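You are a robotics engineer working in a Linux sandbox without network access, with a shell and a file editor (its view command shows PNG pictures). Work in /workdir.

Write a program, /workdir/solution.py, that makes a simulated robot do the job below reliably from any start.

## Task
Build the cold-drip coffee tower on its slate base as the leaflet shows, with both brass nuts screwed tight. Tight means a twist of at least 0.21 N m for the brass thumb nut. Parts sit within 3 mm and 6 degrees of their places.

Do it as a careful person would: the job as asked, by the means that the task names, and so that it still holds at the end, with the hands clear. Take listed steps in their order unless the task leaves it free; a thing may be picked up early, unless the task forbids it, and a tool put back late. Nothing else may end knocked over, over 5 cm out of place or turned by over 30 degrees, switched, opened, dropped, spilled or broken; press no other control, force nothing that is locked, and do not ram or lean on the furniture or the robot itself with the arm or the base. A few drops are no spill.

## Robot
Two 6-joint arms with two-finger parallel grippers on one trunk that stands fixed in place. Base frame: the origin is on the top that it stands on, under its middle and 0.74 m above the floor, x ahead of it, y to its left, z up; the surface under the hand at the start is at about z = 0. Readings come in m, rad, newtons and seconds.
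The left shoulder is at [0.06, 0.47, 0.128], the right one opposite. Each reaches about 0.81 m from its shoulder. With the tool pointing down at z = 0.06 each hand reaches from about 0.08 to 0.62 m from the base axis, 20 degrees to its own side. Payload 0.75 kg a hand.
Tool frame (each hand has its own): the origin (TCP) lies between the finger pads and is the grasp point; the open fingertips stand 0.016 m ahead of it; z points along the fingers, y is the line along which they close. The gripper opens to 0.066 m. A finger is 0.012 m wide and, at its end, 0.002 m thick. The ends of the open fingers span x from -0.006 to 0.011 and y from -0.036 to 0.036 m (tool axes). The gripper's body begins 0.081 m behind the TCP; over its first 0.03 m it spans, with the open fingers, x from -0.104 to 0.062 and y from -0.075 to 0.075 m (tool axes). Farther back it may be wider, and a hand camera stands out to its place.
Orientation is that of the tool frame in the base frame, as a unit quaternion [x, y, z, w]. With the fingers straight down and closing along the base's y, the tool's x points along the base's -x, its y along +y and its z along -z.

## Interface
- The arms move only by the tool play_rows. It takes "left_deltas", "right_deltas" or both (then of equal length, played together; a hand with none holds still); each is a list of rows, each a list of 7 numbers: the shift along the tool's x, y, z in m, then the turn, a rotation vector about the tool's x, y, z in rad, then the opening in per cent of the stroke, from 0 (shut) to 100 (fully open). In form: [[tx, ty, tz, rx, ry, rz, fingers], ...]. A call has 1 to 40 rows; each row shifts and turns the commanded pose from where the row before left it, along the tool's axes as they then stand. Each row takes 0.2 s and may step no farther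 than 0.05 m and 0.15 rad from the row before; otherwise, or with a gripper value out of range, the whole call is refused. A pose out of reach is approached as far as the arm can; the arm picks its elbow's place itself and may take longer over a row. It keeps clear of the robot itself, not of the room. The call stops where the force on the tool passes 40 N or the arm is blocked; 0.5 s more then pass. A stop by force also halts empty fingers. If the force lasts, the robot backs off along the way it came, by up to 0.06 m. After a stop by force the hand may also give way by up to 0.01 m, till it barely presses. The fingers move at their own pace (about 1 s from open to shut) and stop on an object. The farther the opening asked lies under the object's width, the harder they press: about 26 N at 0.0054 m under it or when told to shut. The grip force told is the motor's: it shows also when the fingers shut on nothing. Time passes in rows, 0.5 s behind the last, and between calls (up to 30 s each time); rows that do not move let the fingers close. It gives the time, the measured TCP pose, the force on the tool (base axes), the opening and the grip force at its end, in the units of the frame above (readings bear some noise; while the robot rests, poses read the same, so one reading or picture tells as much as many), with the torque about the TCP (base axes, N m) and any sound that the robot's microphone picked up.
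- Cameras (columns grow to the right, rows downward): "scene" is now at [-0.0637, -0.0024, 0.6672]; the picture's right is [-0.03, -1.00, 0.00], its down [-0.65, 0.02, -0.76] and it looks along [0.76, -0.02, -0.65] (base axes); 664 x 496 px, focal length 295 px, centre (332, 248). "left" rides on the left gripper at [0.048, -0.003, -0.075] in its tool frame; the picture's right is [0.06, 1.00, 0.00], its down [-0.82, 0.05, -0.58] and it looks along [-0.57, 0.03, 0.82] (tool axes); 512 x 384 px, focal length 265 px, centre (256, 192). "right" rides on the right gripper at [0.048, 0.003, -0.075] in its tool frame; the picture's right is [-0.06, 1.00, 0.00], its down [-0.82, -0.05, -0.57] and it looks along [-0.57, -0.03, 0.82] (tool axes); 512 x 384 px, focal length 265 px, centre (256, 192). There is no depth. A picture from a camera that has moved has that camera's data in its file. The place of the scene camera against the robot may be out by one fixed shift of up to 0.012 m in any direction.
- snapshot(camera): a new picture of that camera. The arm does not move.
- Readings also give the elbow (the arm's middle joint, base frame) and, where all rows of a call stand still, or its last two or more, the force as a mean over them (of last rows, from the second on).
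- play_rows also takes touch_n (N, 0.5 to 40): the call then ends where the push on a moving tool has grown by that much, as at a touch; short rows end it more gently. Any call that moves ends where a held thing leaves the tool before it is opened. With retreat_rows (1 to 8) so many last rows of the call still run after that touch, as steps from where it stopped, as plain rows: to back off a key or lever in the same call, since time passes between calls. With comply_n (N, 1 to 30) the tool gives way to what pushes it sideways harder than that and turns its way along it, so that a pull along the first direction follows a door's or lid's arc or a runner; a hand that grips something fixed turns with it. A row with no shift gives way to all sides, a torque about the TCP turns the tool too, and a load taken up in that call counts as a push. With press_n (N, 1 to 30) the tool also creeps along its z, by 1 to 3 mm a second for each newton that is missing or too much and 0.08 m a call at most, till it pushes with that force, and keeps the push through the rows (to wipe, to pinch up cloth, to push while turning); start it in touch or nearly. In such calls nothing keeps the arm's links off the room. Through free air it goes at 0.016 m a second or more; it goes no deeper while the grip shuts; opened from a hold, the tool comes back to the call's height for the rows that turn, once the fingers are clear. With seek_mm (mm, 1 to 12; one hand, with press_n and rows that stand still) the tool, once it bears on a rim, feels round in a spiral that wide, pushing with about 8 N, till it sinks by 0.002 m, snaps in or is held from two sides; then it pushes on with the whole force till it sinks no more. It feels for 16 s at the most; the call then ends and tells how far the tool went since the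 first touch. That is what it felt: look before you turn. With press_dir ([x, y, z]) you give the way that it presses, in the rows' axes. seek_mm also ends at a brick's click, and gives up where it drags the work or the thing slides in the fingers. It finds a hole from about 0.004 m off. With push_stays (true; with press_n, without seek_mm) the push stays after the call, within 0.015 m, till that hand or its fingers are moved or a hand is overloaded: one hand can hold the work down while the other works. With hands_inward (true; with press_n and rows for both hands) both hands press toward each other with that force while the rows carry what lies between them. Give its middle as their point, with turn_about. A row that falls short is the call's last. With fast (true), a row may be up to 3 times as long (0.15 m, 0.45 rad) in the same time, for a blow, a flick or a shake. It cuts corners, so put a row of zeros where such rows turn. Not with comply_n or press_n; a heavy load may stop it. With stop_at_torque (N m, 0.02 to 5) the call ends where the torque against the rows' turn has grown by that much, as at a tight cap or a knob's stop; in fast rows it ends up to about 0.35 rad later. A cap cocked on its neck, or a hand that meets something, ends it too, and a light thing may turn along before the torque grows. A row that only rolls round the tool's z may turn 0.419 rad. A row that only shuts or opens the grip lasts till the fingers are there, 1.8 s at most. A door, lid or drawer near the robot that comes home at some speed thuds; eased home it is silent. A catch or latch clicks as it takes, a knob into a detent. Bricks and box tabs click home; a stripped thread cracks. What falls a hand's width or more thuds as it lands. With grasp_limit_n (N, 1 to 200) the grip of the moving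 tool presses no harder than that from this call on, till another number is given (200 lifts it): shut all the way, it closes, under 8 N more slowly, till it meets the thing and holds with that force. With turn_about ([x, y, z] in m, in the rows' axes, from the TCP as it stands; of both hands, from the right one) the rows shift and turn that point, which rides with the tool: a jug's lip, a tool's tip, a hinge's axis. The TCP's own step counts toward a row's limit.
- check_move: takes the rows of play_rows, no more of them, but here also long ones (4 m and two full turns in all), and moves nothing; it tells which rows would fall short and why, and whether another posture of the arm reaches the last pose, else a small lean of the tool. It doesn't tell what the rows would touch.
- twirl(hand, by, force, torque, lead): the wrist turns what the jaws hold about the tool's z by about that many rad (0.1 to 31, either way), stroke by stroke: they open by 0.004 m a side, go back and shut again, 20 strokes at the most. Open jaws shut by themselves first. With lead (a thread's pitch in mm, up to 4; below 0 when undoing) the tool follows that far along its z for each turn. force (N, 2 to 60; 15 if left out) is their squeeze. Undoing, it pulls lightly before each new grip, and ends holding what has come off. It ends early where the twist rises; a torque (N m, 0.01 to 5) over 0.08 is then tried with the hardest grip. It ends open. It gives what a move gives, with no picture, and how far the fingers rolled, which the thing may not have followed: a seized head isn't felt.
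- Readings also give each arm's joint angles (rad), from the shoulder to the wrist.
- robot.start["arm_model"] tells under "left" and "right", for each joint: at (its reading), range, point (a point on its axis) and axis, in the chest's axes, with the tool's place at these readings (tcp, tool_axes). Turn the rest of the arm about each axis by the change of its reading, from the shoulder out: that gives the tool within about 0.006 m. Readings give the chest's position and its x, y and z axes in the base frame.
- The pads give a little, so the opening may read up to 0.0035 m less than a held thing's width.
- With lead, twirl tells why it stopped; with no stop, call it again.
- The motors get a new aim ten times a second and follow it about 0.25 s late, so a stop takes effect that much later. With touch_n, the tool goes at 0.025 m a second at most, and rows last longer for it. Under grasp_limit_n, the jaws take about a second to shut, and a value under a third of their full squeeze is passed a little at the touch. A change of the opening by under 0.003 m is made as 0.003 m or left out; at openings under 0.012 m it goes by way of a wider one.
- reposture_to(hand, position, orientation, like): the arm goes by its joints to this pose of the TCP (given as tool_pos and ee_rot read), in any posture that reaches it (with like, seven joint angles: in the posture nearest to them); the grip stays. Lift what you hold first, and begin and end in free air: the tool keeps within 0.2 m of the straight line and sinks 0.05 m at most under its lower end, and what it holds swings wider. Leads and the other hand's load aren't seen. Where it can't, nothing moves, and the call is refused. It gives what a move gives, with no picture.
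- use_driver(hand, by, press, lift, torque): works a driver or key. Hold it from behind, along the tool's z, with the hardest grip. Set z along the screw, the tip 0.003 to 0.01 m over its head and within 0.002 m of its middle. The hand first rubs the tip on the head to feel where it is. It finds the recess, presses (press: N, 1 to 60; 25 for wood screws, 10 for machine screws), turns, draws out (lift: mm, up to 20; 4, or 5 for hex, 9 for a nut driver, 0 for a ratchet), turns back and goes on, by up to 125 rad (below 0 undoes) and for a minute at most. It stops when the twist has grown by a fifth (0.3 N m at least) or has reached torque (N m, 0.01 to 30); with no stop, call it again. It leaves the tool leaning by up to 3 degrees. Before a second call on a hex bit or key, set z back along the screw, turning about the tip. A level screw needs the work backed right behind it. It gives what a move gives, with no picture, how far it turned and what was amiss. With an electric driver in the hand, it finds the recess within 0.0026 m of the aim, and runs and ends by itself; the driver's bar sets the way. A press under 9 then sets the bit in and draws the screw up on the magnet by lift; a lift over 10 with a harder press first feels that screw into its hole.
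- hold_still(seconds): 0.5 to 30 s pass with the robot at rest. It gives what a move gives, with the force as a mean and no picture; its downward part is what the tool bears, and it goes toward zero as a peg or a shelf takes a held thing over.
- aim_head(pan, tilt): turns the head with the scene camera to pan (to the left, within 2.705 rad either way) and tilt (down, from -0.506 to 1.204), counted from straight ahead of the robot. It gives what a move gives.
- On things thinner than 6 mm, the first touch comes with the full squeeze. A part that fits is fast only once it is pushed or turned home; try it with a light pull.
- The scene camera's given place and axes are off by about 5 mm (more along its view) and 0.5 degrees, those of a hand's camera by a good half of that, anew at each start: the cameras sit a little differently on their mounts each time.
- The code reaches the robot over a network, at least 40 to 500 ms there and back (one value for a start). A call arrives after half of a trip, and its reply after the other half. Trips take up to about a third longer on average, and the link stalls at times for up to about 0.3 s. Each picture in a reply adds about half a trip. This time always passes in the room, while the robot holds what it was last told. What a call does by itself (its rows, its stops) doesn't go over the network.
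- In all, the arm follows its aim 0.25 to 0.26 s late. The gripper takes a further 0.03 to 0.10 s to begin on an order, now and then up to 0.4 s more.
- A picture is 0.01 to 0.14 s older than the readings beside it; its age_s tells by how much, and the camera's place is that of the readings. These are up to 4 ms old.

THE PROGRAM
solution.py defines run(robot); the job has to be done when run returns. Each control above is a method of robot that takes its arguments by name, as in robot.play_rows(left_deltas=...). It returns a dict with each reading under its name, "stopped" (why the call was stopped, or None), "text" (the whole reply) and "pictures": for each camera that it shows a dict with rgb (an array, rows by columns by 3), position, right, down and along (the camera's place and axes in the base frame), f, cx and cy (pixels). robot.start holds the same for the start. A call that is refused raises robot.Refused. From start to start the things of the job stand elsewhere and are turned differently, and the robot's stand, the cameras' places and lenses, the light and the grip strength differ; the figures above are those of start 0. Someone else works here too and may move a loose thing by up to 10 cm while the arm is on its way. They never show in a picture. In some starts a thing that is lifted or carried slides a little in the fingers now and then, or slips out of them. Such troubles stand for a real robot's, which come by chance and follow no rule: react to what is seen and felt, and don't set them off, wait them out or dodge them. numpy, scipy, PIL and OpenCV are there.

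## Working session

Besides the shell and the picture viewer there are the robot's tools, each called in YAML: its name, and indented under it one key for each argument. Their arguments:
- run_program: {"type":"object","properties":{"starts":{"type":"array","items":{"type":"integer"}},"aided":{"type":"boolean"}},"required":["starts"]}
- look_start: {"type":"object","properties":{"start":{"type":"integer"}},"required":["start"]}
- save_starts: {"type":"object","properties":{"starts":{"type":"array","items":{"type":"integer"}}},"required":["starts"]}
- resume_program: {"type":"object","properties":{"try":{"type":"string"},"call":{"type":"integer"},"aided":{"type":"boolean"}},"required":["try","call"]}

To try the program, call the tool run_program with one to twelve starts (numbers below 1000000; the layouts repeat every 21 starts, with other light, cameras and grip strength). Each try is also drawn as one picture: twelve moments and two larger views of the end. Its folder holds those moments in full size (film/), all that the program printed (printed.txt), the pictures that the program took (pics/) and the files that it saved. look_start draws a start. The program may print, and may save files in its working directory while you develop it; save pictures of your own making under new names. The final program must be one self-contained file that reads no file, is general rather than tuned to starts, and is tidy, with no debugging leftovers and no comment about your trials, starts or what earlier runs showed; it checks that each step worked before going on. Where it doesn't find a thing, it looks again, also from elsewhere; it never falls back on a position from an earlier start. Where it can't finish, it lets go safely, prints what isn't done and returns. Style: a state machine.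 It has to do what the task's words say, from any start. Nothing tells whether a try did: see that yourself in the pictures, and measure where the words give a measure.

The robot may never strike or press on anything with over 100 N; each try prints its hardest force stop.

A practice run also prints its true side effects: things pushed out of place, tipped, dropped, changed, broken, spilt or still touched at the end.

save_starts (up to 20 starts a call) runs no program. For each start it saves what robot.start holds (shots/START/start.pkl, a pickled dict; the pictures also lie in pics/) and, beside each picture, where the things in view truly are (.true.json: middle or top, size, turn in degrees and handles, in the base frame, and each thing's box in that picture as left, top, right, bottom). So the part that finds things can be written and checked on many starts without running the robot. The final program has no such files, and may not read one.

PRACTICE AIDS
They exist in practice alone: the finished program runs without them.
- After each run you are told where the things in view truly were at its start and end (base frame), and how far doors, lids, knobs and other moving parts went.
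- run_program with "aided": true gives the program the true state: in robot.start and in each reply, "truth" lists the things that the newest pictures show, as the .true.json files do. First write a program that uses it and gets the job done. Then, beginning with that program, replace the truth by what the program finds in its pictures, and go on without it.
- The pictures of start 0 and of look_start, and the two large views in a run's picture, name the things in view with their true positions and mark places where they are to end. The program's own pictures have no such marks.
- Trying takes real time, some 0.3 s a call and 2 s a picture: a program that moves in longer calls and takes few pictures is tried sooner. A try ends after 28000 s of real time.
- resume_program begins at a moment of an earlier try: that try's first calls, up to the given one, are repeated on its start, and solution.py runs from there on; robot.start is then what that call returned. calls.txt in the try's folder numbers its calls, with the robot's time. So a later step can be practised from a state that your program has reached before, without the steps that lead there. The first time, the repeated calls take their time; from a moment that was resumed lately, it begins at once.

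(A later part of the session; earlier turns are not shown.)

```bash
cd /workdir && cat src/35_scene.py src/38_finding.py
```

```text
# ---------------------------------------------------------------- the scene: a Kalman filter over a tree of frames

def adjoint(axes, origin):
    """Takes a shift and a turn about origin, given in these axes, to a twist about the outer origin."""
    matrix = np.zeros((6, 6))
    matrix[:3, :3] = matrix[3:, 3:] = axes
    matrix[:3, 3:] = np.cross(origin, axes.T).T
    return matrix


class Body:
    """A frame that hangs on a parent. With a slot, six unknowns shift and turn it in the parent's axes."""

    def __init__(self, parent=None, local=None, solid=None):
        self.parent, self.solid, self.slot = parent, solid, None
        self.local = np.eye(4) if local is None else local

    @property
    def outer(self):
        return np.eye(4) if self.parent is None else self.parent.pose

    @property
    def pose(self):
        return self.outer @ self.local

    @property
    def centre(self):
        return carry(self.pose, self.solid.centre)

    def lineage(self):
        return [self] + (self.parent.lineage() if self.parent else [])

    def twists(self):
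        return adjoint(self.outer[:3, :3], self.pose[:3, 3])

    def correct(self, step):
        self.local = nudged(self.local, step)


class Linkage(Body):
    """An arm's joints. Its unknowns (local) are what the true angles have over the read ones."""

    def __init__(self, parent):
        super().__init__(parent, np.zeros(6))
        self.angles = np.zeros(6)

    def frames(self, angles):
        outer = self.outer
        return [outer @ link for link in link_frames(angles + self.local)]

    @property
    def pose(self):
        return self.frames(self.angles)[-1]

    def twists(self):
        return joint_twists(self.frames(self.angles))

    def correct(self, step):
        self.local = self.local + step


class Scene:
    """All bodies with unknowns and their joint covariance; pictures pull them into place."""
    SHARP = 0.7

    def __init__(self):
        self.bodies = []
        self.covariance = np.zeros((0, 0))

    def add(self, body, doubt):
        body.slot = np.arange(6) + len(self.covariance)
        self.bodies.append(body)
        self.covariance = np.pad(self.covariance, (0, 6))
        self.loosen(body, doubt)
        return body

    def loosen(self, body, doubt):
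        self.covariance[body.slot, body.slot] += np.square(doubt)

    def put(self, body, parent, pose, doubt):
        """Hangs a body on a parent at this pose and forgets what was known about it."""
        body.parent = parent
        body.local = inverse(body.outer) @ pose
        self.covariance[body.slot] = 0
        self.covariance[:, body.slot] = 0
        self.loosen(body, doubt)

    def memory(self):
        return [(body.parent, body.local) for body in self.bodies], self.covariance.copy()

    def recall(self, memory):
        for body, (parent, local) in zip(self.bodies, memory[0]):
            body.parent, body.local = parent, local
        self.covariance = memory[1].copy()

    @staticmethod
    def traces(views, bodies, others=()):
        """For each view and body, the edges that show past the view's screens and all the other bodies."""
        poses = {body: body.pose for body in (*bodies, *others)}
        found = {}
        for view in views:
            back = inverse(view.camera.pose)
            placed = {body: back @ pose for body, pose in poses.items()}
            centres = np.array([carry(pose, body.solid.centre) for body, pose in placed.items()])
            ranges, radii = np.linalg.norm(centres, axis=1), np.array([body.solid.radius for body in placed])
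            widths = np.where(radii < ranges, np.arcsin(np.minimum(radii / ranges, 1)), np.pi)
            for k, body in enumerate(bodies):
                apart = np.arccos(np.clip(unit(centres) @ unit(centres[k]), -1, 1))
                before = (apart < widths + widths[k]) & (ranges - radii < ranges[k] + radii[k])
                screens = [(other.solid, pose) for (other, pose), near in zip(placed.items(), before)
                           if near and other is not body]
                found[view, body] = Trace(view, body.solid, placed[body], view.screens + screens)
        return found

    def gearing(self, traces):
        """The unknowns that move the traces, and the pixels that each moves each sample by."""
        chains = {(view, body): [(link, 1) for link in body.lineage()] + [(link, -1) for link in view.camera.lineage()]
                  for view, body in traces}
        used = {link for chain in chains.values() for link, _ in chain}
        twists = {link: link.twists() for link in self.bodies if link in used}
        backs = {view: inverse(view.camera.pose) for view in {view for view, _ in traces}}
        rows = []
        for (view, body), trace in traces.items():
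            motion = np.zeros((6, len(self.covariance)))
            for link, sign in chains[view, body]:
                if link in twists:
                    motion[:, link.slot] += sign * twists[link]
            rows.append(trace.gearing() @ (adjoint(backs[view][:3, :3], backs[view][:3, 3]) @ motion))
        active = np.concatenate([link.slot for link in twists])
        return active, np.vstack(rows)[:, active]

    def correct(self, step):
        for body in self.bodies:
            if step[body.slot].any():
                body.correct(step[body.slot])

    def guess(self, number):
        """A correction as large as the present doubts allow: none for number 0, then in opposite pairs."""
        if not number:
            return np.zeros(len(self.covariance))
        variances, axes = np.linalg.eigh(self.covariance)
        draw = np.random.default_rng((number + 1) // 2).standard_normal(len(variances))
        return (-1) ** number * axes @ (np.sqrt(variances.clip(0)) * draw) * self.covariance.any(0)

    def fit(self, views, bodies, others=(), slide=0, rolls=(0,), reaches=(7, 4, 2), guess=0):
        """Lays the bodies' edges on the pictures', starting from a guess, and returns the traces.

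        With slide, each picture is first searched that many pixels round, at these rolls.
        """
        total = self.guess(guess)
        self.correct(total)
        for reach in (0,) * bool(slide) + tuple(reaches):
            traces = self.traces(views, bodies, others)
            active, gearing = self.gearing(traces)
            prior = self.covariance[np.ix_(active, active)]
            lengths = np.concatenate([trace.lengths for trace in traces.values()])
            if reach:
                offsets, weights = map(np.vstack, zip(*(trace.peaks(reach + 2) for trace in traces.values())))
                doubt = np.sqrt(((gearing @ prior) * gearing).sum(1).clip(0) + self.SHARP ** 2)
                blurs = [np.minimum(doubt, blur) for blur in np.geomspace(reach / 2, max(reach / 5, self.SHARP), 5)]
            else:
                offsets, weights, blurs = self.slid(views, traces, slide, rolls)[:, None], 1.0, [lengths * 0 + 3]
            change = np.zeros(len(active))
            for blur in blurs:
                miss = (offsets - (gearing @ change)[:, None]) / blur[:, None] * bool(reach)
                belief = weights * np.exp(-0.5 * miss ** 2)
                sure = belief.sum(1)
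                targets = (belief * offsets).sum(1) / (sure + 1e-9) + gearing @ total[active]
                weighted = gearing.T * (sure / (sure + 0.2) * lengths / 10 / blur ** 2)
                information = weighted @ gearing
                system = np.eye(len(active)) + information @ prior
                pull = np.linalg.solve(system, weighted @ targets)
                change = prior @ pull - total[active]
            step = self.covariance[:, active] @ pull - total
            self.correct(step)
            total += step
        gained = self.covariance[:, active] @ np.linalg.solve(system, information) @ self.covariance[active]
        self.covariance -= (gained + gained.T) / 2
        for (view, body), trace in traces.items():
            trace.place(inverse(view.camera.pose) @ body.pose)
        return traces

    @staticmethod
    def slid(views, traces, reach, rolls):
        """Each sample's move along its normal under the best roll and shift of its whole picture."""
        moves = []
        for view in views:
            own = [trace for (seen_in, _), trace in traces.items() if seen_in is view]
            pixels, normals = np.vstack([t.pixels for t in own]), np.vstack([t.normals for t in own])
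            lengths = np.concatenate([t.lengths for t in own])
            middle = lengths @ pixels / (lengths.sum() + 1e-9)
            options = []
            for roll in rolls:
                spin = rot_z(roll * DEG)[:2, :2]
                rolled = (pixels - middle) @ spin + middle
                shift, score = view.best_slide(rolled, normals @ spin, lengths, reach)
                options.append((score, ((rolled + shift - pixels) * normals).sum(1)))
            moves.append(max(options, key=lambda option: option[0])[1])
        return np.concatenate(moves)


# ---------------------------------------------------------------- finding things

def lattice(*ranges):
    return np.stack(np.meshgrid(*ranges, indexing="ij"), -1).reshape(-1, len(ranges))


def directions(count):
    """Turns that point z evenly all round, the first straight up and the last straight down."""
    return [rot_z(2.4 * k) @ rot_y(np.arccos(up)) for k, up in enumerate(np.linspace(1, -1, count))]


class Thing(Body):
    def __init__(self, kind, pose=None):
        super().__init__(None, pose, kind.solid)
        self.kind = kind

    @property
    def yaw(self):
        """The heading of its long side as it lies at rest."""
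        return heading(self.pose[:3, :3] @ self.kind.rest[0])

    def covers(self, point):
        return self.solid.hull.distance(carry(inverse(self.pose), [point]))[0] < 2 * MM

    def overlaps(self, other):
        return self.covers(other.centre) or other.covers(self.centre)


def best(pairs, count=1):
    return sorted(pairs, key=lambda pair: -pair[0])[:count]


def support(traces):
    return sum(trace.support * trace.length for trace in traces) / (sum(trace.length for trace in traces) + 20)


class Search:
    """Finds things in views whose cameras are known: colour proposes spots and edges settle the pose."""
    CELL = 5 * MM
    XS, YS = np.arange(0.1, 0.8, CELL), np.arange(-0.66, 0.66, CELL)
    SURE, LIKELY, FAINT = 0.52, 0.4, 0.3

    def __init__(self, views, known):
        self.views, self.known = views, list(known)
        self.backs = {view: inverse(view.camera.pose) for view in views}
        self.layers = {}

    def screens(self, view):
        return view.screens + [(body.solid, self.backs[view] @ body.pose) for body in self.known]

    def sights(self, view, points):
        """The indices of the points that show in a view, and these points in its camera's frame."""
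        points = carry(self.backs[view], points)
        seen = np.flatnonzero(view.contains(points))
        seen = seen[unhidden(points[seen], self.screens(view))]
        return seen, points[seen]

    def layer(self, height, colours):
        """A map of how well the views agree on these colours at that height."""
        grid = lattice(self.XS, self.YS, [height])
        if height not in self.layers:
            self.layers[height] = {view: self.sights(view, grid) for view in self.views}
        votes, counts = np.zeros((2, len(grid)), np.float32)
        for view, (seen, points) in self.layers[height].items():
            votes[seen] += np.sqrt(view.tint_at(points, colours))
            counts[seen] += 1
        return np.square(votes / (counts + 0.6)).reshape(len(self.XS), -1)

    def footprint(self, kind, yaw):
        """A filter that is positive on a level cut through the part and negative in a band round it."""
        solid, half = kind.solid, int(kind.solid.radius / self.CELL) + 4
        span = np.arange(-half, half + 1) * self.CELL
        cut = lattice(span, span, [0]) @ rot_z(yaw) @ kind.rest + solid.centre
        outside = (solid.hull if kind.round else solid).distance(cut).reshape(len(span), -1)
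        inner = np.clip(0.5 - outside / self.CELL, 0, 1).astype(np.float32)
        band = cv2.dilate(inner, np.ones((5, 5))) - inner
        return inner / inner.sum() - band / band.sum()

    def spots(self, kind):
        """The places (centre, yaw) on the table where the kind's colour stands out in its shape, the clearest first."""
        heights = np.arange(12, 73, 12) * MM
        yaws = [0.0] if kind.round else np.arange(0, np.pi, 3 * DEG)
        filters = [self.footprint(kind, yaw) for yaw in yaws]
        scores, levels, turns = np.zeros((3, len(self.XS), len(self.YS)))
        for height in heights:
            layer = self.layer(height, kind.colours)
            for k, shape in enumerate(filters):
                score = cv2.filter2D(layer, -1, shape, borderType=cv2.BORDER_REPLICATE)
                better = score > scores
                scores[better], levels[better], turns[better] = score[better], height, k
        scores *= np.minimum(cv2.GaussianBlur(self.layer(heights[0], "table birch"), (0, 0), 8) / 0.3, 1)
        while scores.max() > 0.04:
            x, y = np.unravel_index(scores.argmax(), scores.shape)
            yield np.array([self.XS[x], self.YS[y], levels[x, y]]), yaws[int(turns[x, y])]
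            taken = np.zeros(scores.shape, np.uint8)
            taken[x, y] = 1
            scores *= taken + cv2.dilate(taken, (filters[int(turns[x, y])] != 0).astype(np.uint8)) == 0

    def footing(self, thing):
        """Near 1 if the thing stands on something, and less if it floats, sinks in or is upside down."""
        points = carry(thing.pose, thing.solid.skin(6 * MM))
        gaps = [other.solid.distance(carry(inverse(other.pose), points)).min() for other in self.known
                if norm(other.centre - thing.centre) < other.solid.radius + thing.solid.radius]
        return 0.55 + 0.05 * thing.pose[2, 2] + 0.4 * np.exp(-(min([points[:, 2].min(), *gaps]) / (7 * MM)) ** 2)

    def fill(self, thing):
        """How much of what shows of the thing has its colour."""
        tints, skin = [], thing.solid.skin(6 * MM)
        for view in self.views:
            front = skin[~thing.solid.hides(skin, inverse(self.backs[view] @ thing.pose)[:3, 3])]
            tints += list(view.tint_at(self.sights(view, carry(thing.pose, front))[1], thing.kind.colours))
        return sum(tints) / (len(tints) + 5)

    def best_offset(self, views, kind, pose, offsets):
        """The share of edges that is met at the best of these offsets from a pose, and the thing there."""
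        met, length = np.zeros(len(offsets)), 30.0
        for view, screens in views.items():
            trace = Trace(view, kind.solid, self.backs[view] @ pose, screens)
            met += trace.met_at(offsets @ self.backs[view][:3, :3].T)
            length += trace.length
        return met.max() / length, Thing(kind, shifted(pose, offsets[met.argmax()]))

    def refined(self, thing):
        kind, scene = thing.kind, Scene()
        doubt = spread(3, 10 if kind.round else 3) if kind.sink else spread((4, 4, 0), (0, 0, 2))
        middle = scene.add(Body(None, thing.pose @ frame(kind.solid.centre)), doubt)
        body = Body(middle, frame(-kind.solid.centre), kind.solid)
        return support(scene.fit(self.views, [body], self.known, reaches=(5, 3, 2)).values()), Thing(kind, body.pose)

    def judged(self, thing):
        """The merit of a part, from its edges, footing and colour, and the part moved to where it fits best."""
        share, thing = self.refined(thing)
        return share * self.footing(thing) * self.fill(thing) ** 0.3, thing

    def tries(self, kind, poses, offsets):
        """The best offset for each pose, in the nearest few views."""
        views, centre = {}, carry(poses[0], kind.solid.centre) + offsets.mean(0)
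        rim = centre + np.array(directions(30))[:, :, 2] * kind.solid.radius * 0.8
        for view in sorted(self.views, key=lambda view: norm(carry(self.backs[view], centre))):
            points = carry(self.backs[view], rim)
            points = points[view.contains(points)]
            screens = [screen for screen in self.screens(view) if len(unhidden(points, [screen])) < len(points)]
            if len(unhidden(points, screens)) > 6 and len(views) < 4:
                views[view] = screens
        return [self.best_offset(views, kind, pose, offsets) for pose in poses]

    def settle(self, kind, poses, offsets):
        """The merit and the part for what the views bear out best. The first and last poses are always tried out."""
        tries = self.tries(kind, poses, offsets)
        likely = best([(share * self.footing(thing), thing) for share, thing in best(tries[1:-1], 30)], 5)
        return best([self.judged(thing) for _, thing in [tries[0], tries[-1], *likely]])[0]

    def examine(self, kind, centre, yaw, thorough):
        """The merit and the part near a centre. A thorough search also tries it on top of other things."""
        if kind.round:
            attitudes, along, across = directions(100), 18, 18
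        else:
            attitudes, along, across = [rot_z(yaw + k * DEG + flip) @ kind.rest
                                        for k in range(-10, 11) for flip in (0, np.pi)], 60, 15
        poses, found = [kind.solid.standing(centre, axes) for axes in attitudes], []
        for lifts in (range(0, 9 if kind.round else 17, 4), range(12, 45, 4))[:1 + thorough]:
            offsets = lattice(range(-along, along + 1, 3), range(-across, across + 1, 3), lifts) @ rot_z(yaw).T
            found.append(self.settle(kind, poses, offsets * MM))
            if found[-1][0] > self.SURE:
                break
        return best(found)[0]

    def near(self, part):
        """The merit and the part if it has only tipped, sunk or risen from where it was."""
        kind, tilts = part.kind, np.arange(-3, 4) * (15 if part.kind.round else 4) * DEG
        poses = [frame(part.centre, turn(tilt)) @ frame(-part.centre) @ part.pose for tilt in lattice(tilts, tilts, [0])]
        across, rise = np.arange(-12, 13, 3) * MM, kind.sink + 12 * MM
        return self.settle(kind, [part.pose, *poses], lattice(across, across, np.arange(-rise, rise, 3 * MM)))

    def parts(self, kinds, thorough):
        """The best pairs of merit and thing for these kinds, no two in one place."""
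        found, sure, chosen = [], [], []
        known = [thing for thing in self.known if thing.kind.round]
        for kind in sorted(set(kinds), key=lambda kind: -kind.solid.radius):
            spots = (spot for spot in self.spots(kind) if not any(thing.covers(spot[0]) for thing in sure + known))
            for centre, yaw in islice(spots, 12 if thorough else 5):
                found.append(self.examine(kind, centre, yaw, thorough))
                sure += [thing for merit, thing in found[-1:] if merit > self.SURE]
                if sum(thing.kind is kind for thing in sure) == kinds.count(kind):
                    break
        lacking = list(kinds)
        for merit, thing in sorted(found, key=lambda pair: -pair[0] * min(pair[1].solid.radius, 28 * MM) ** 0.4):
            if thing.kind in lacking and not any(thing.overlaps(other) for _, other in chosen):
                lacking.remove(thing.kind)
                chosen.append((merit, thing))
        return chosen

    def sweep(self, kind):
        """The support and the thing for one of the big things that lie flat, by its edges alone."""
        xs, ys, yaws = GROUNDS[kind.name]
        offsets = lattice(np.arange(*xs, self.CELL), np.arange(*ys, self.CELL), [kind.solid.centre[2]])
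        poses = [kind.solid.standing(offsets.mean(0), rot_z(yaw * DEG)) for yaw in np.arange(*yaws, 0.4 / kind.solid.radius)]
        return best([self.refined(thing) for _, thing in best(self.tries(kind, poses, offsets - offsets.mean(0)), 4)])[0]


# Where the big things are looked for: ranges of x, y and yaw in degrees.
GROUNDS = {"leaflet": ((0.1, 0.3), (-0.22, 0.22), (55, 125)), "base": ((0.33, 0.69), (-0.26, 0.26), (0, 180)),
           "frame board": ((0.33, 0.67), (-0.58, -0.1), (50, 130)),
           "glassware board": ((0.33, 0.67), (0.1, 0.58), (50, 130))}
```

```bash
cd /workdir && cat src/40_arm.py src/45_planning.py
```

```text
# ---------------------------------------------------------------- one arm

class Setback(Exception):
    """A step did not go as planned."""


def camera_pose(picture):
    left, _, right = np.linalg.svd(np.column_stack([picture["right"], picture["down"], picture["along"]]))
    return frame(picture["position"], left @ right)


class Arm:
    """Moves one hand in true coordinates. The scene learns how these differ from the readings.

    Friction leaves each joint short of its aim, so the aim leads by that much in the way the joint moves.
    Every row also trembles a little, which eases the friction: many short rows land best.
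    """
    DRAG = np.array([2.5, 14.0, 8.0, 3.5, 3.5, 3.5]) / 1000
    TREMBLE = spread(0.5, 0.12)
    EASE = np.array([4.0, 0.6, 4.0, 8.0, 8.0, 8.0]) / 1000
    STIFFNESS = np.array([50, 265, 200, 60, 100, 8])
    WAIST_LEAD = 0.105  # with much more, the arm counts as blocked

    def __init__(self, robot, side, scene):
        self.robot, self.side, self.scene = robot, side, scene
        self.shoulder = scene.add(Body(None, frame(SHOULDERS[side])), spread(5, (0.4, 0.4, 0)))
        self.joints = scene.add(Linkage(self.shoulder), np.array([1.0, 0.6, 0.6, 3.5, 2.5, 3.5]) * DEG)
        self.tool = scene.add(Body(self.joints, solid=GRIPPER), spread(0, 0))
        self.fingers = {side: Body(self.tool, solid=solid) for side, solid in FINGERS.items()}
        self.read(robot.start)
        mount = inverse(self.pose) @ camera_pose(robot.start["pictures"][side])
        self.camera = scene.add(Body(self.tool, mount), spread(2.5, 0.25))
        self.grasp = scene.add(Body(self.tool, frame(PAD)), spread(0, 0))
        self.load = None
        self.aim = self.goal = self.angles
        self.aim_doubt = 2.0
        self.opening = FULL_OPEN

    def read(self, reply):
        self.reply = reply
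        angles = np.delete(reply[self.side + "_joint angles"], 2) * JOINT_SIGNS[self.side]
        frames = link_frames(angles)
        point = frames[-1][:3, 3]
        gearing = jacobian(frames, point)[:3]
        miss = reply[self.side + "_tool_pos"] - SHOULDERS[self.side] - point
        self.joints.angles = angles + gearing.T @ np.linalg.solve(gearing @ gearing.T + 0.01 * np.eye(3), miss)
        self.width = reply[self.side + "_gripper_width"]
        self.press, self.twist = reply[self.side + "_force"][2], reply[self.side + "_wrist_torque"][2]
        for side, body in self.fingers.items():
            body.local = frame((0, side * self.width / 2, 0))

    @property
    def angles(self):
        return self.joints.angles

    @property
    def pose(self):
        return self.tool.pose

    def limbs(self):
        return [self.tool, *self.fingers.values(), Body(None, self.joints.frames(self.angles)[2], FOREARM_HULL)]

    def solve(self, pose, spare=-JOINT_RESERVE):
        """The joint readings that go with a true tool pose, or None without that much room to the limits."""
        angles = joint_angles(inverse(self.shoulder.local) @ pose @ inverse(self.tool.local))
        if angles is None:
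            return None
        angles = angles - self.joints.local
        return angles if (angles > JOINT_LOW + spare).all() and (angles < JOINT_HIGH - spare).all() else None

    def straight(self, start, end, step):
        """Joint readings along a straight line, without its start; None where it leaves the arm's reach."""
        change = step_between(start, end)
        count = max(1, int(np.ceil(max(norm(change[:3]), 0.2 * norm(change[3:])) / step)))
        path = [self.solve(nudged(start, change * (k + 1) / count)) for k in range(count)]
        return None if any(angles is None for angles in path) else path

    def play(self, rows, **options):
        """Plays rows and tells whether they all ran."""
        for first in range(0, len(rows), 40):
            self.read(self.robot.play_rows(**{self.side + "_deltas": rows[first:first + 40]}, **options))
            if self.reply["stopped"] or "out of reach" in self.reply["text"]:
                return False
        return True

    def rows_between(self, start, end):
        before, after = link_frames(start)[-1], link_frames(end)[-1]
        change = inverse(before) @ after
        shift, spin = change[:3, 3], turn_vector(change[:3, :3])
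        if norm(shift) > 0.048 or norm(spin) > 0.145:
            middle = (start + end) / 2
            return self.rows_between(start, middle) + self.rows_between(middle, end)
        return [[*map(float, shift), *map(float, spin), float(100 * self.opening / FULL_OPEN)]]

    def command(self, aims, **options):
        """Takes the aim through these joint angles and lets the arm come to rest. False tells of a stop on torque."""
        aims = [self.aim, *aims, aims[-1]]
        done = self.play([row for pair in zip(aims, aims[1:]) for row in self.rows_between(*pair)], **options)
        self.aim = aims[-1] if done else self.angles
        if self.load and self.width < EMPTY:
            raise Setback(f"the {self.load.kind.name} has slipped out of the hand")
        if not done and "torque" not in str(self.reply["stopped"]):
            raise Setback(f"the {self.side} arm fell short: {self.reply['stopped'] or 'out of reach'}")
        return done

    def lead(self, angles, change):
        frames = link_frames(angles)
        tremble = np.linalg.norm(np.linalg.pinv(jacobian(frames, frames[-1][:3, 3])) * self.TREMBLE, axis=1)
        return np.sign(change) * np.maximum(0, self.DRAG - 0.42 * tremble * np.log1p(tremble / (np.abs(change) + 1e-9)))

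    def follow(self, path, free=True, **options):
        """Goes through joint readings, a row each, and slows down at the end."""
        path = [self.angles, *path]
        while stride(path[-2], path[-1]) > 3 * MM:
            path.insert(-1, (path[-2] + path[-1]) / 2)
        self.goal = path[-1]
        self.aim_doubt = min(2.0, self.aim_doubt + 0.1 + stride(self.angles, self.goal) / (70 * MM))
        done = self.command([end + self.lead(end, end - start) for start, end in zip(path, path[1:])], **options)
        if done and free:
            self.learn()
        return done

    def learn(self):
        """Puts a share of the last move's miss down to the aim lying elsewhere than thought."""
        self.aim_doubt /= 1 + self.aim_doubt
        self.aim = self.aim + self.aim_doubt * (self.angles - self.goal)

    def line(self, pose, step):
        path = self.straight(self.pose, pose, step)
        if path is None:
            raise Setback("a straight move leaves the arm's reach")
        return path

    def glide(self, pose, step=8 * MM):
        self.follow(self.line(pose, step))

    def trace(self, poses, **options):
        """Takes the tool through these poses while it works on something."""
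        path = [self.solve(pose) for pose in poses]
        if any(angles is None for angles in path):
            raise Setback("a path leaves the arm's reach")
        return self.follow(path, free=False, **options)

    def shove(self, shift, press):
        """Moves on by a shift with the push that the arm has built up, and bears down more nearly with that force."""
        lift = jacobian(self.joints.frames(self.angles), self.pose[:3, 3])[2] * (self.press - press) / self.STIFFNESS
        aims = self.line(shifted(self.pose, shift), 3 * MM) + (self.aim - self.angles + 0.5 * lift)
        aims[:, 0] = np.clip(aims[:, 0], self.angles[0] - self.WAIST_LEAD, self.angles[0] + self.WAIST_LEAD)
        self.command(list(aims))

    def relax(self):
        """Takes any push off the arm."""
        if (np.abs(self.aim - self.angles) > np.maximum(self.DRAG, 0.008))[:3].any():
            self.command(list(np.linspace(self.aim, self.angles, 2 + int(stride(self.aim, self.angles) / (20 * MM)))[1:]))

    def miss(self, pose, tip):
        """The step that would bring a point in the tool's frame to where it lies with the tool at that pose."""
        return step_between(self.pose @ frame(tip), pose @ frame(tip))

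    def nudge(self, pose, tip, free=True):
        """One small move toward a pose. It spares the shoulder, which has most friction."""
        gearing = jacobian(self.joints.frames(self.angles), carry(self.pose, tip))
        eased = gearing.T * np.square(self.EASE)[:, None]
        change = eased @ np.linalg.solve(gearing @ eased + np.diag(spread(0.1, 0.15) ** 2), self.miss(pose, tip))
        self.follow(np.linspace(self.angles, self.angles + change, 9)[1:], free)

    def settle(self, pose, tip=(0, 0, 0), within=0.7 * MM):
        for _ in range(5):
            miss = self.miss(pose, tip)
            if norm(miss[:2]) < within and abs(miss[2]) < within + 0.6 * MM and norm(miss[3:]) < 1.2 * DEG:
                break
            self.nudge(pose, tip)

    def grip(self, opening):
        self.relax()
        self.opening = min(opening, FULL_OPEN)
        self.command([self.aim] * 2)

    def unsettle(self, mm):
        """Doubts the calibration by about that many millimetres more."""
        self.scene.loosen(self.shoulder, spread(mm, 0.1 * mm))
        self.scene.loosen(self.joints, np.full(6, 0.13 * mm * DEG))

    def view(self):
        """A new picture. The hand's small stray from its calibration is unknown again."""
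        reply = self.robot.snapshot(camera=self.side)
        self.scene.put(self.tool, self.joints, self.joints.pose, spread(0.35, 0.08))
        self.unsettle(0.1)
        return View(reply["pictures"][self.side], self.camera)


# ---------------------------------------------------------------- planning

LOOK_BACK = 70 * MM
HOVER = 7 * MM
LIFT = 50 * MM


def backed(pose, distance=LOOK_BACK):
    return pose @ frame((0, 0, -distance))


def strain(angles):
    """Grows as the wrist or the elbow comes straight and as joints near their limits."""
    nearness = np.exp(np.array([JOINT_LOW - angles, angles - JOINT_HIGH]) / (0.1, 0.05, 0.17, 0.3, 0.17, 0.1))
    return float((nearness * [(1, 1, 6, 1, 2, 1), (1, 1, 6, 1, 1, 1)]).sum() + 0.1 * angles[3] ** 2)


class Room:
    """How much room an arm, with its jaws that far open and perhaps a load, has among some things."""
    FAR = 30 * MM
    ARM_RADII = np.array([30, 35, 45, 58, 44, 44, 42, 30, 28, 28, 30, 42, 44, 44, 44, 44]) * MM

    def __init__(self, arm, things, opening, load=None):
        self.arm = arm
        self.things = [(thing.solid, inverse(thing.pose)) for thing in things]
        self.centres = np.array([thing.centre for thing in things])
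        self.radii = np.array([thing.solid.radius for thing in things])
        groups = [(GRIPPER.skin(13 * MM), 7 * MM)]
        for side, solid in FINGERS.items():
            tips, roots = solid.skin(3 * MM), solid.skin(8 * MM)
            groups += [(points + (0, side * opening / 2, 0), margin) for points, margin in
                       ((tips[tips[:, 2] > -10 * MM], 0), (roots[roots[:, 2] < -10 * MM], 2 * MM))]
        if load:
            groups.append((carry(load[1], load[0].skin(7 * MM)), 0))
        self.points = np.vstack([points for points, _ in groups])
        self.margins = np.concatenate([np.full(len(points), margin) for points, margin in groups] + [self.ARM_RADII])

    def gaps(self, angles):
        """The gap to the table and to each thing."""
        frames = self.arm.joints.frames(angles)
        points = np.vstack([carry(frames[5], self.points), carry(frames[1], np.linspace((0, 0, 0.17), (0.01, 0, 0.275), 4)),
                            np.linspace(frames[2][:3, 3], frames[3][:3, 3], 12)])
        near = cdist(self.centres, points) - self.margins < self.radii[:, None] + self.FAR
        return np.array([(points[:, 2] - self.margins).min()]
                        + [(solid.distance(carry(back, points[close])) - self.margins[close]).min()
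                           for (solid, back), close in zip(self.things, near) if close.any()])

    def crowding(self, angles):
        gaps = self.gaps(angles)
        return 3 * np.exp(-gaps / (3 * MM)).sum() + 0.3 * np.exp(-gaps / (10 * MM)).sum() if gaps.min() > -2 * MM else np.inf

    def route(self, goal):
        """Joint readings from here to the goal, if there is a way: up by the shoulder as little as will do, over and down."""
        start = self.arm.angles
        ends = [(angles, min(self.gaps(angles).min(), self.FAR)) for angles in (start, goal)]
        raises = (0, 0.1, 0.2, 0.35, 0.5, 0.75)

        @cache
        def leg(a, b, roomy):
            path = np.linspace(a, b, int(stride(np.array(a), b) / (12 * MM)) + 2)[1:]
            for angles in path[np.argsort(np.arange(len(path)) % 5)]:
                needed = min(roomy, *(min(gap, 0.6 * gap) - 1 * MM + 0.1 * stride(angles, end) for end, gap in ends))
                if self.gaps(angles).min() < needed:
                    return None
            return [*path[:-1][1::2], path[-1]]

        def raised(angles, by):
            return tuple(np.maximum(angles - (0, by, 0, 0, 0, 0), np.minimum(angles, JOINT_LOW)))

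        for roomy in (25 * MM, 12 * MM, 3 * MM):
            for first, last in sorted(product(raises, raises), key=sum):
                stops = [tuple(start), raised(start, first), raised(goal, last), tuple(goal)]
                legs = [(a, b, roomy) for a, b in zip(stops, stops[1:]) if a != b]
                if all(leg(*ends_of_leg) for ends_of_leg in legs[::2] + legs[1::2]):
                    return [angles for ends_of_leg in legs for angles in leg(*ends_of_leg)] or [goal]
        return None


class Visit:
    """A tool pose with the stages (pose, room) on the way to it and from it."""

    def __init__(self, arm, hold, pose, stages):
        self.arm, self.hold, self.pose, self.stages = arm, hold, pose, stages
        self.path = list(takewhile(lambda angles: angles is not None, (arm.solve(pose, 0) for pose, _ in stages)))
        smooth = len(self.path) == len(stages) and np.ptp(self.path, axis=0).max() < 1.5
        self.strain = max(map(strain, self.path)) if smooth else np.inf

    @cached_property
    def cost(self):
        return self.strain + max(room().crowding(angles) for angles, (_, room) in zip(self.path, self.stages))

    def swinging(self, angles):
        """Grows with the wrist's roll on the way from these joint angles, which tips the load over."""
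        change = angles - self.path[0]
        return 0.12 * (change[3] * np.cos(self.path[0][4]) + change[5]) ** 2


def cheapest(visits, limit=np.inf, extra=lambda visit: 0.0):
    best = None
    for visit in sorted(visits, key=lambda visit: visit.strain):
        if visit.strain < limit and visit.strain + extra(visit) < limit and visit.cost + extra(visit) < limit:
            best, limit = visit, visit.cost + extra(visit)
    return best


def viewpoints(room, point, distance):
    """Visits that have a point at that distance before the hand's camera, clear of the fingers."""
    aim = frame(-room.arm.camera.local[:3, 3] - distance * np.array([-0.32, 0, 0.95]))
    for bearing, lean, roll in product(range(0, 360, 20), range(-15, 110, 15), (0, 90, 155, -155, -90)):
        pose = frame(point, tool_axes(bearing * DEG, lean * DEG, roll * DEG)) @ aim
        if pose[2, 3] > 0.12:
            yield Visit(room.arm, None, pose, [(pose, lambda: room)])


class Place(Thing):
    """Where a part is to go, how far it sinks in there and what more will then stand round it."""

    def __init__(self, kind, pose, sink, around=()):
        super().__init__(kind, pose)
        self.sink, self.around, self.puttings = sink, list(around), {}


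class Seat(Place):
    """A step's place on the tower. It follows the base, and the parts that take it where these have strayed."""

    def __init__(self, base, step, built):
        super().__init__(step.kind, step.local, step.kind.sink)
        self.parent, self.thread = base, step.thread
        self.takers = [(built[k], inverse(STEPS[k].home) @ step.local) for k in step.under]

    @property
    def pose(self):
        ideal = self.outer @ self.local
        stray = sum((part.pose @ local - ideal)[:3, 3] / len(self.takers) for part, local in self.takers) * np.array([1, 1, 0])
        return shifted(ideal, unit(stray) * max(0.0, norm(stray) - 0.8 * MM))

    def has(self, part, depths=(0.0, 0.0)):
        """Whether the part sits here, or between two depths under here."""
        miss = part.centre - self.centre
        miss[2] += np.clip(-miss[2], *depths)
        askew = 0 if self.kind.round else wrap(heading(part.pose[:, 0]) - heading(self.pose[:, 0]), 2 * np.pi / self.kind.folds)
        return norm(miss) < 3 * MM and max(angle_between(part.pose[:3, 2], UP), abs(askew)) < 6 * DEG


@dataclass
class Way:
    cost: float = 16.0
    part: Thing = None
    taking: Visit = None
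    place: Place = None
    source: Place = None
    puts: int = 0


def clearings(things):
    """Level spots on the table or on a board, the roomiest and handiest first."""
    cell = 10 * MM
    xs, ys = np.arange(0.16, 0.68, cell), np.arange(-0.5, 0.5, cell)
    tops = np.pad(np.zeros((len(xs) - 2, len(ys) - 2)), 1, constant_values=1)
    for thing in things:
        points = carry(thing.pose, thing.solid.skin(8 * MM))
        cells = np.clip(np.round((points[:, :2] - (xs[0], ys[0])) / cell), 0, np.array(tops.shape) - 1).astype(int)
        np.maximum.at(tops, tuple(cells.T), points[:, 2])
    level = (cv2.morphologyEx(tops, cv2.MORPH_GRADIENT, np.ones((2, 2))) < 3 * MM) & (tops < 12 * MM)
    room = cv2.distanceTransform(level.astype(np.uint8), cv2.DIST_L2, 5) * cell
    reach = cdist(lattice(xs, ys), np.array(list(SHOULDERS.values()))[:, :2]).min(1).reshape(tops.shape)
    worth = (room > 30 * MM) * (1 + np.minimum(room, 70 * MM) - 0.1 * np.abs(reach - 0.42))
    while worth.any():
        x, y = np.unravel_index(worth.argmax(), worth.shape)
        yield np.array([xs[x], ys[y], tops[x, y]])
        cv2.circle(worth, (int(y), int(x)), 9, 0, -1)


class Planner:
    """Finds ways to take a part and to put it somewhere. It shuns tool poses like those that have failed."""

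    def __init__(self, arms, part, things, shunned=()):
        self.arms, self.part, self.kind, self.shunned = arms, part, part.kind, shunned
        self.others = [thing for thing in things if thing is not part]
        self.known_takings = {}

    def rooms(self, arm, hold, around, *more):
        """Makers of the room with open jaws, among more things, and of the room with the part in the hand."""
        return (cache(lambda: Room(arm, [*around, *more], hold.opening)),
                cache(lambda: Room(arm, around, hold.width, (self.kind.solid, inverse(hold.local)))))

    def visit(self, arm, hold, pose, stages):
        visit = Visit(arm, hold, pose, stages)
        visit.strain += 2.5 * sum(norm(step_between(pose, failed) / spread(25, 22)) < 1 for failed in self.shunned)
        return visit

    def takings(self, arm, hold, part):
        if (arm, hold, part) not in self.known_takings:
            empty, laden = self.rooms(arm, hold, self.others, part)
            poses = [part.pose @ turned_by @ hold.local for turned_by in self.kind.turns]
            visits = [self.visit(arm, hold, pose, [(pose, empty), (backed(pose, 20 * MM), empty), (backed(pose), empty),
                                                   (shifted(pose, UP * LIFT), laden)])
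                      for pose in poses if pose[2, 2] < 0.1 and abs(pose[2, 1]) < 0.45]
            self.known_takings[arm, hold, part] = [visit for visit in visits if visit.strain < Way.cost]
        return self.known_takings[arm, hold, part]

    def puttings(self, arm, hold, place):
        if (arm, hold) not in place.puttings:
            empty, laden = self.rooms(arm, hold, self.others + place.around)
            poses = [place.pose @ turned_by @ hold.local for turned_by in self.kind.turns]
            hovers = [shifted(pose, UP * (place.sink + HOVER)) for pose in poses]
            visits = [self.visit(arm, hold, pose, [(hover, laden), (pose, empty), (backed(hover), laden),
                                                   (backed(pose), empty), (shifted(pose, UP * place.sink / 2), empty)])
                      for pose, hover in zip(poses, hovers) if pose[2, 2] < 0.3 and abs(pose[2, 1]) < 0.3]
            place.puttings[arm, hold] = [visit for visit in visits if visit.strain < Way.cost]
        return place.puttings[arm, hold]

    def transfer(self, part, place, limit=Way.cost):
        """The best way to bring the part, as it lies there, to a place; one without a taking if none is under the limit."""
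        way = Way(limit)
        for hold, arm in product(sorted(self.kind.holds, key=lambda hold: hold.cost), self.arms):
            takings = self.takings(arm, hold, part) if hold.cost < way.cost else []
            easiest = cheapest(takings, way.cost - hold.cost)
            for side in (1, -1) if easiest else ():
                putting = cheapest([visit for visit in self.puttings(arm, hold, place) if side * visit.path[0][5] > 0],
                                   way.cost - hold.cost - easiest.cost)
                taking = putting and cheapest(takings, way.cost - hold.cost - putting.cost,
                                              lambda visit: putting.swinging(visit.path[0]))
                if taking:
                    way = Way(hold.cost + taking.cost + putting.cost + putting.swinging(taking.path[0]), part, taking, place)
        return way

    def rests(self, away=0.0):
        """Places at least that far off where the part could be set down, with what speaks against each."""
        kind = self.kind
        attitudes = [(0.0, rot_z(k * 45 * DEG) @ kind.rest) for k in range(1 if kind.round else 2 * kind.folds)]
        if kind.name in ("dripper", "globe"):
            attitudes = []
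        if kind.name in ("carafe", "beaker", "sieve", "nut", "dripper", "globe"):
            attitudes += [(2.0 * bool(attitudes), rot_z(k * 45 * DEG) @ rot_y(90 * DEG)) for k in range(8)]
        for spot in islice((spot for spot in clearings(self.others) if norm(spot - self.part.centre) > away), 14):
            for cost, axes in attitudes:
                rest = Place(kind, shifted(kind.solid.standing(spot, axes), UP * spot[2]), 8 * MM)
                if clearance(Thing(kind, shifted(rest.pose, UP * 5 * MM)), self.others) > 3 * MM:
                    yield cost, rest

    def relay(self, place, away=0.0):
        """The best way to set the part down so that it can be brought to its place from there, with the cost of both."""
        way = Way(2 * Way.cost)
        for cost, rest in self.rests(away):
            first = self.transfer(self.part, rest, min(Way.cost, way.cost - cost - 1.5))
            if first.taking:
                second = self.transfer(rest, place, min(Way.cost, way.cost - cost - first.cost))
                first.cost += cost + second.cost
                way = first if second.taking else way
        return way


def clearance(thing, others):
    points = carry(thing.pose, thing.solid.skin(8 * MM))
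    return min(other.solid.distance(carry(inverse(other.pose), points)).min() for other in others)


def steady_run(room, poses):
    """For each of a row of tool poses, whether the arm can work well there and go on smoothly to the next."""
    path = [room.arm.solve(pose, 0.05) for pose in poses]
    return [a is not None and b is not None and np.abs(a - b).max() < 0.35 and a[2] > 0.87 and strain(a) < 2
            and room.crowding(a) < 3 for a, b in zip(path, path[1:] + path[-1:])]


def leading(flags):
    return len(list(takewhile(bool, flags)))


def best_stroke(arms, nut, things):
    """The angle and the first visit of the widest sweep in which an arm can turn a nut that sits there."""
    found, step = [(0.0, None)], 6 * DEG
    for arm, hold in product(arms, NUT_HOLDS):
        room = Room(arm, things, hold.opening)
        poses = [frame(nut, rot_z(-k * step)) @ hold.local for k in range(-30, 30)]
        fine = steady_run(room, poses)
        for first in np.flatnonzero(fine):
            visit = Visit(arm, hold, poses[first], [(backed(poses[first], back * MM), lambda room=room: room)
                                                    for back in (0, 25, 70)])
            found.append((min(leading(fine[first + 1:]) * step, 140 * DEG), visit))
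    return next(pair for pair in best(found, len(found)) if not pair[1] or pair[1].cost < 6)
```

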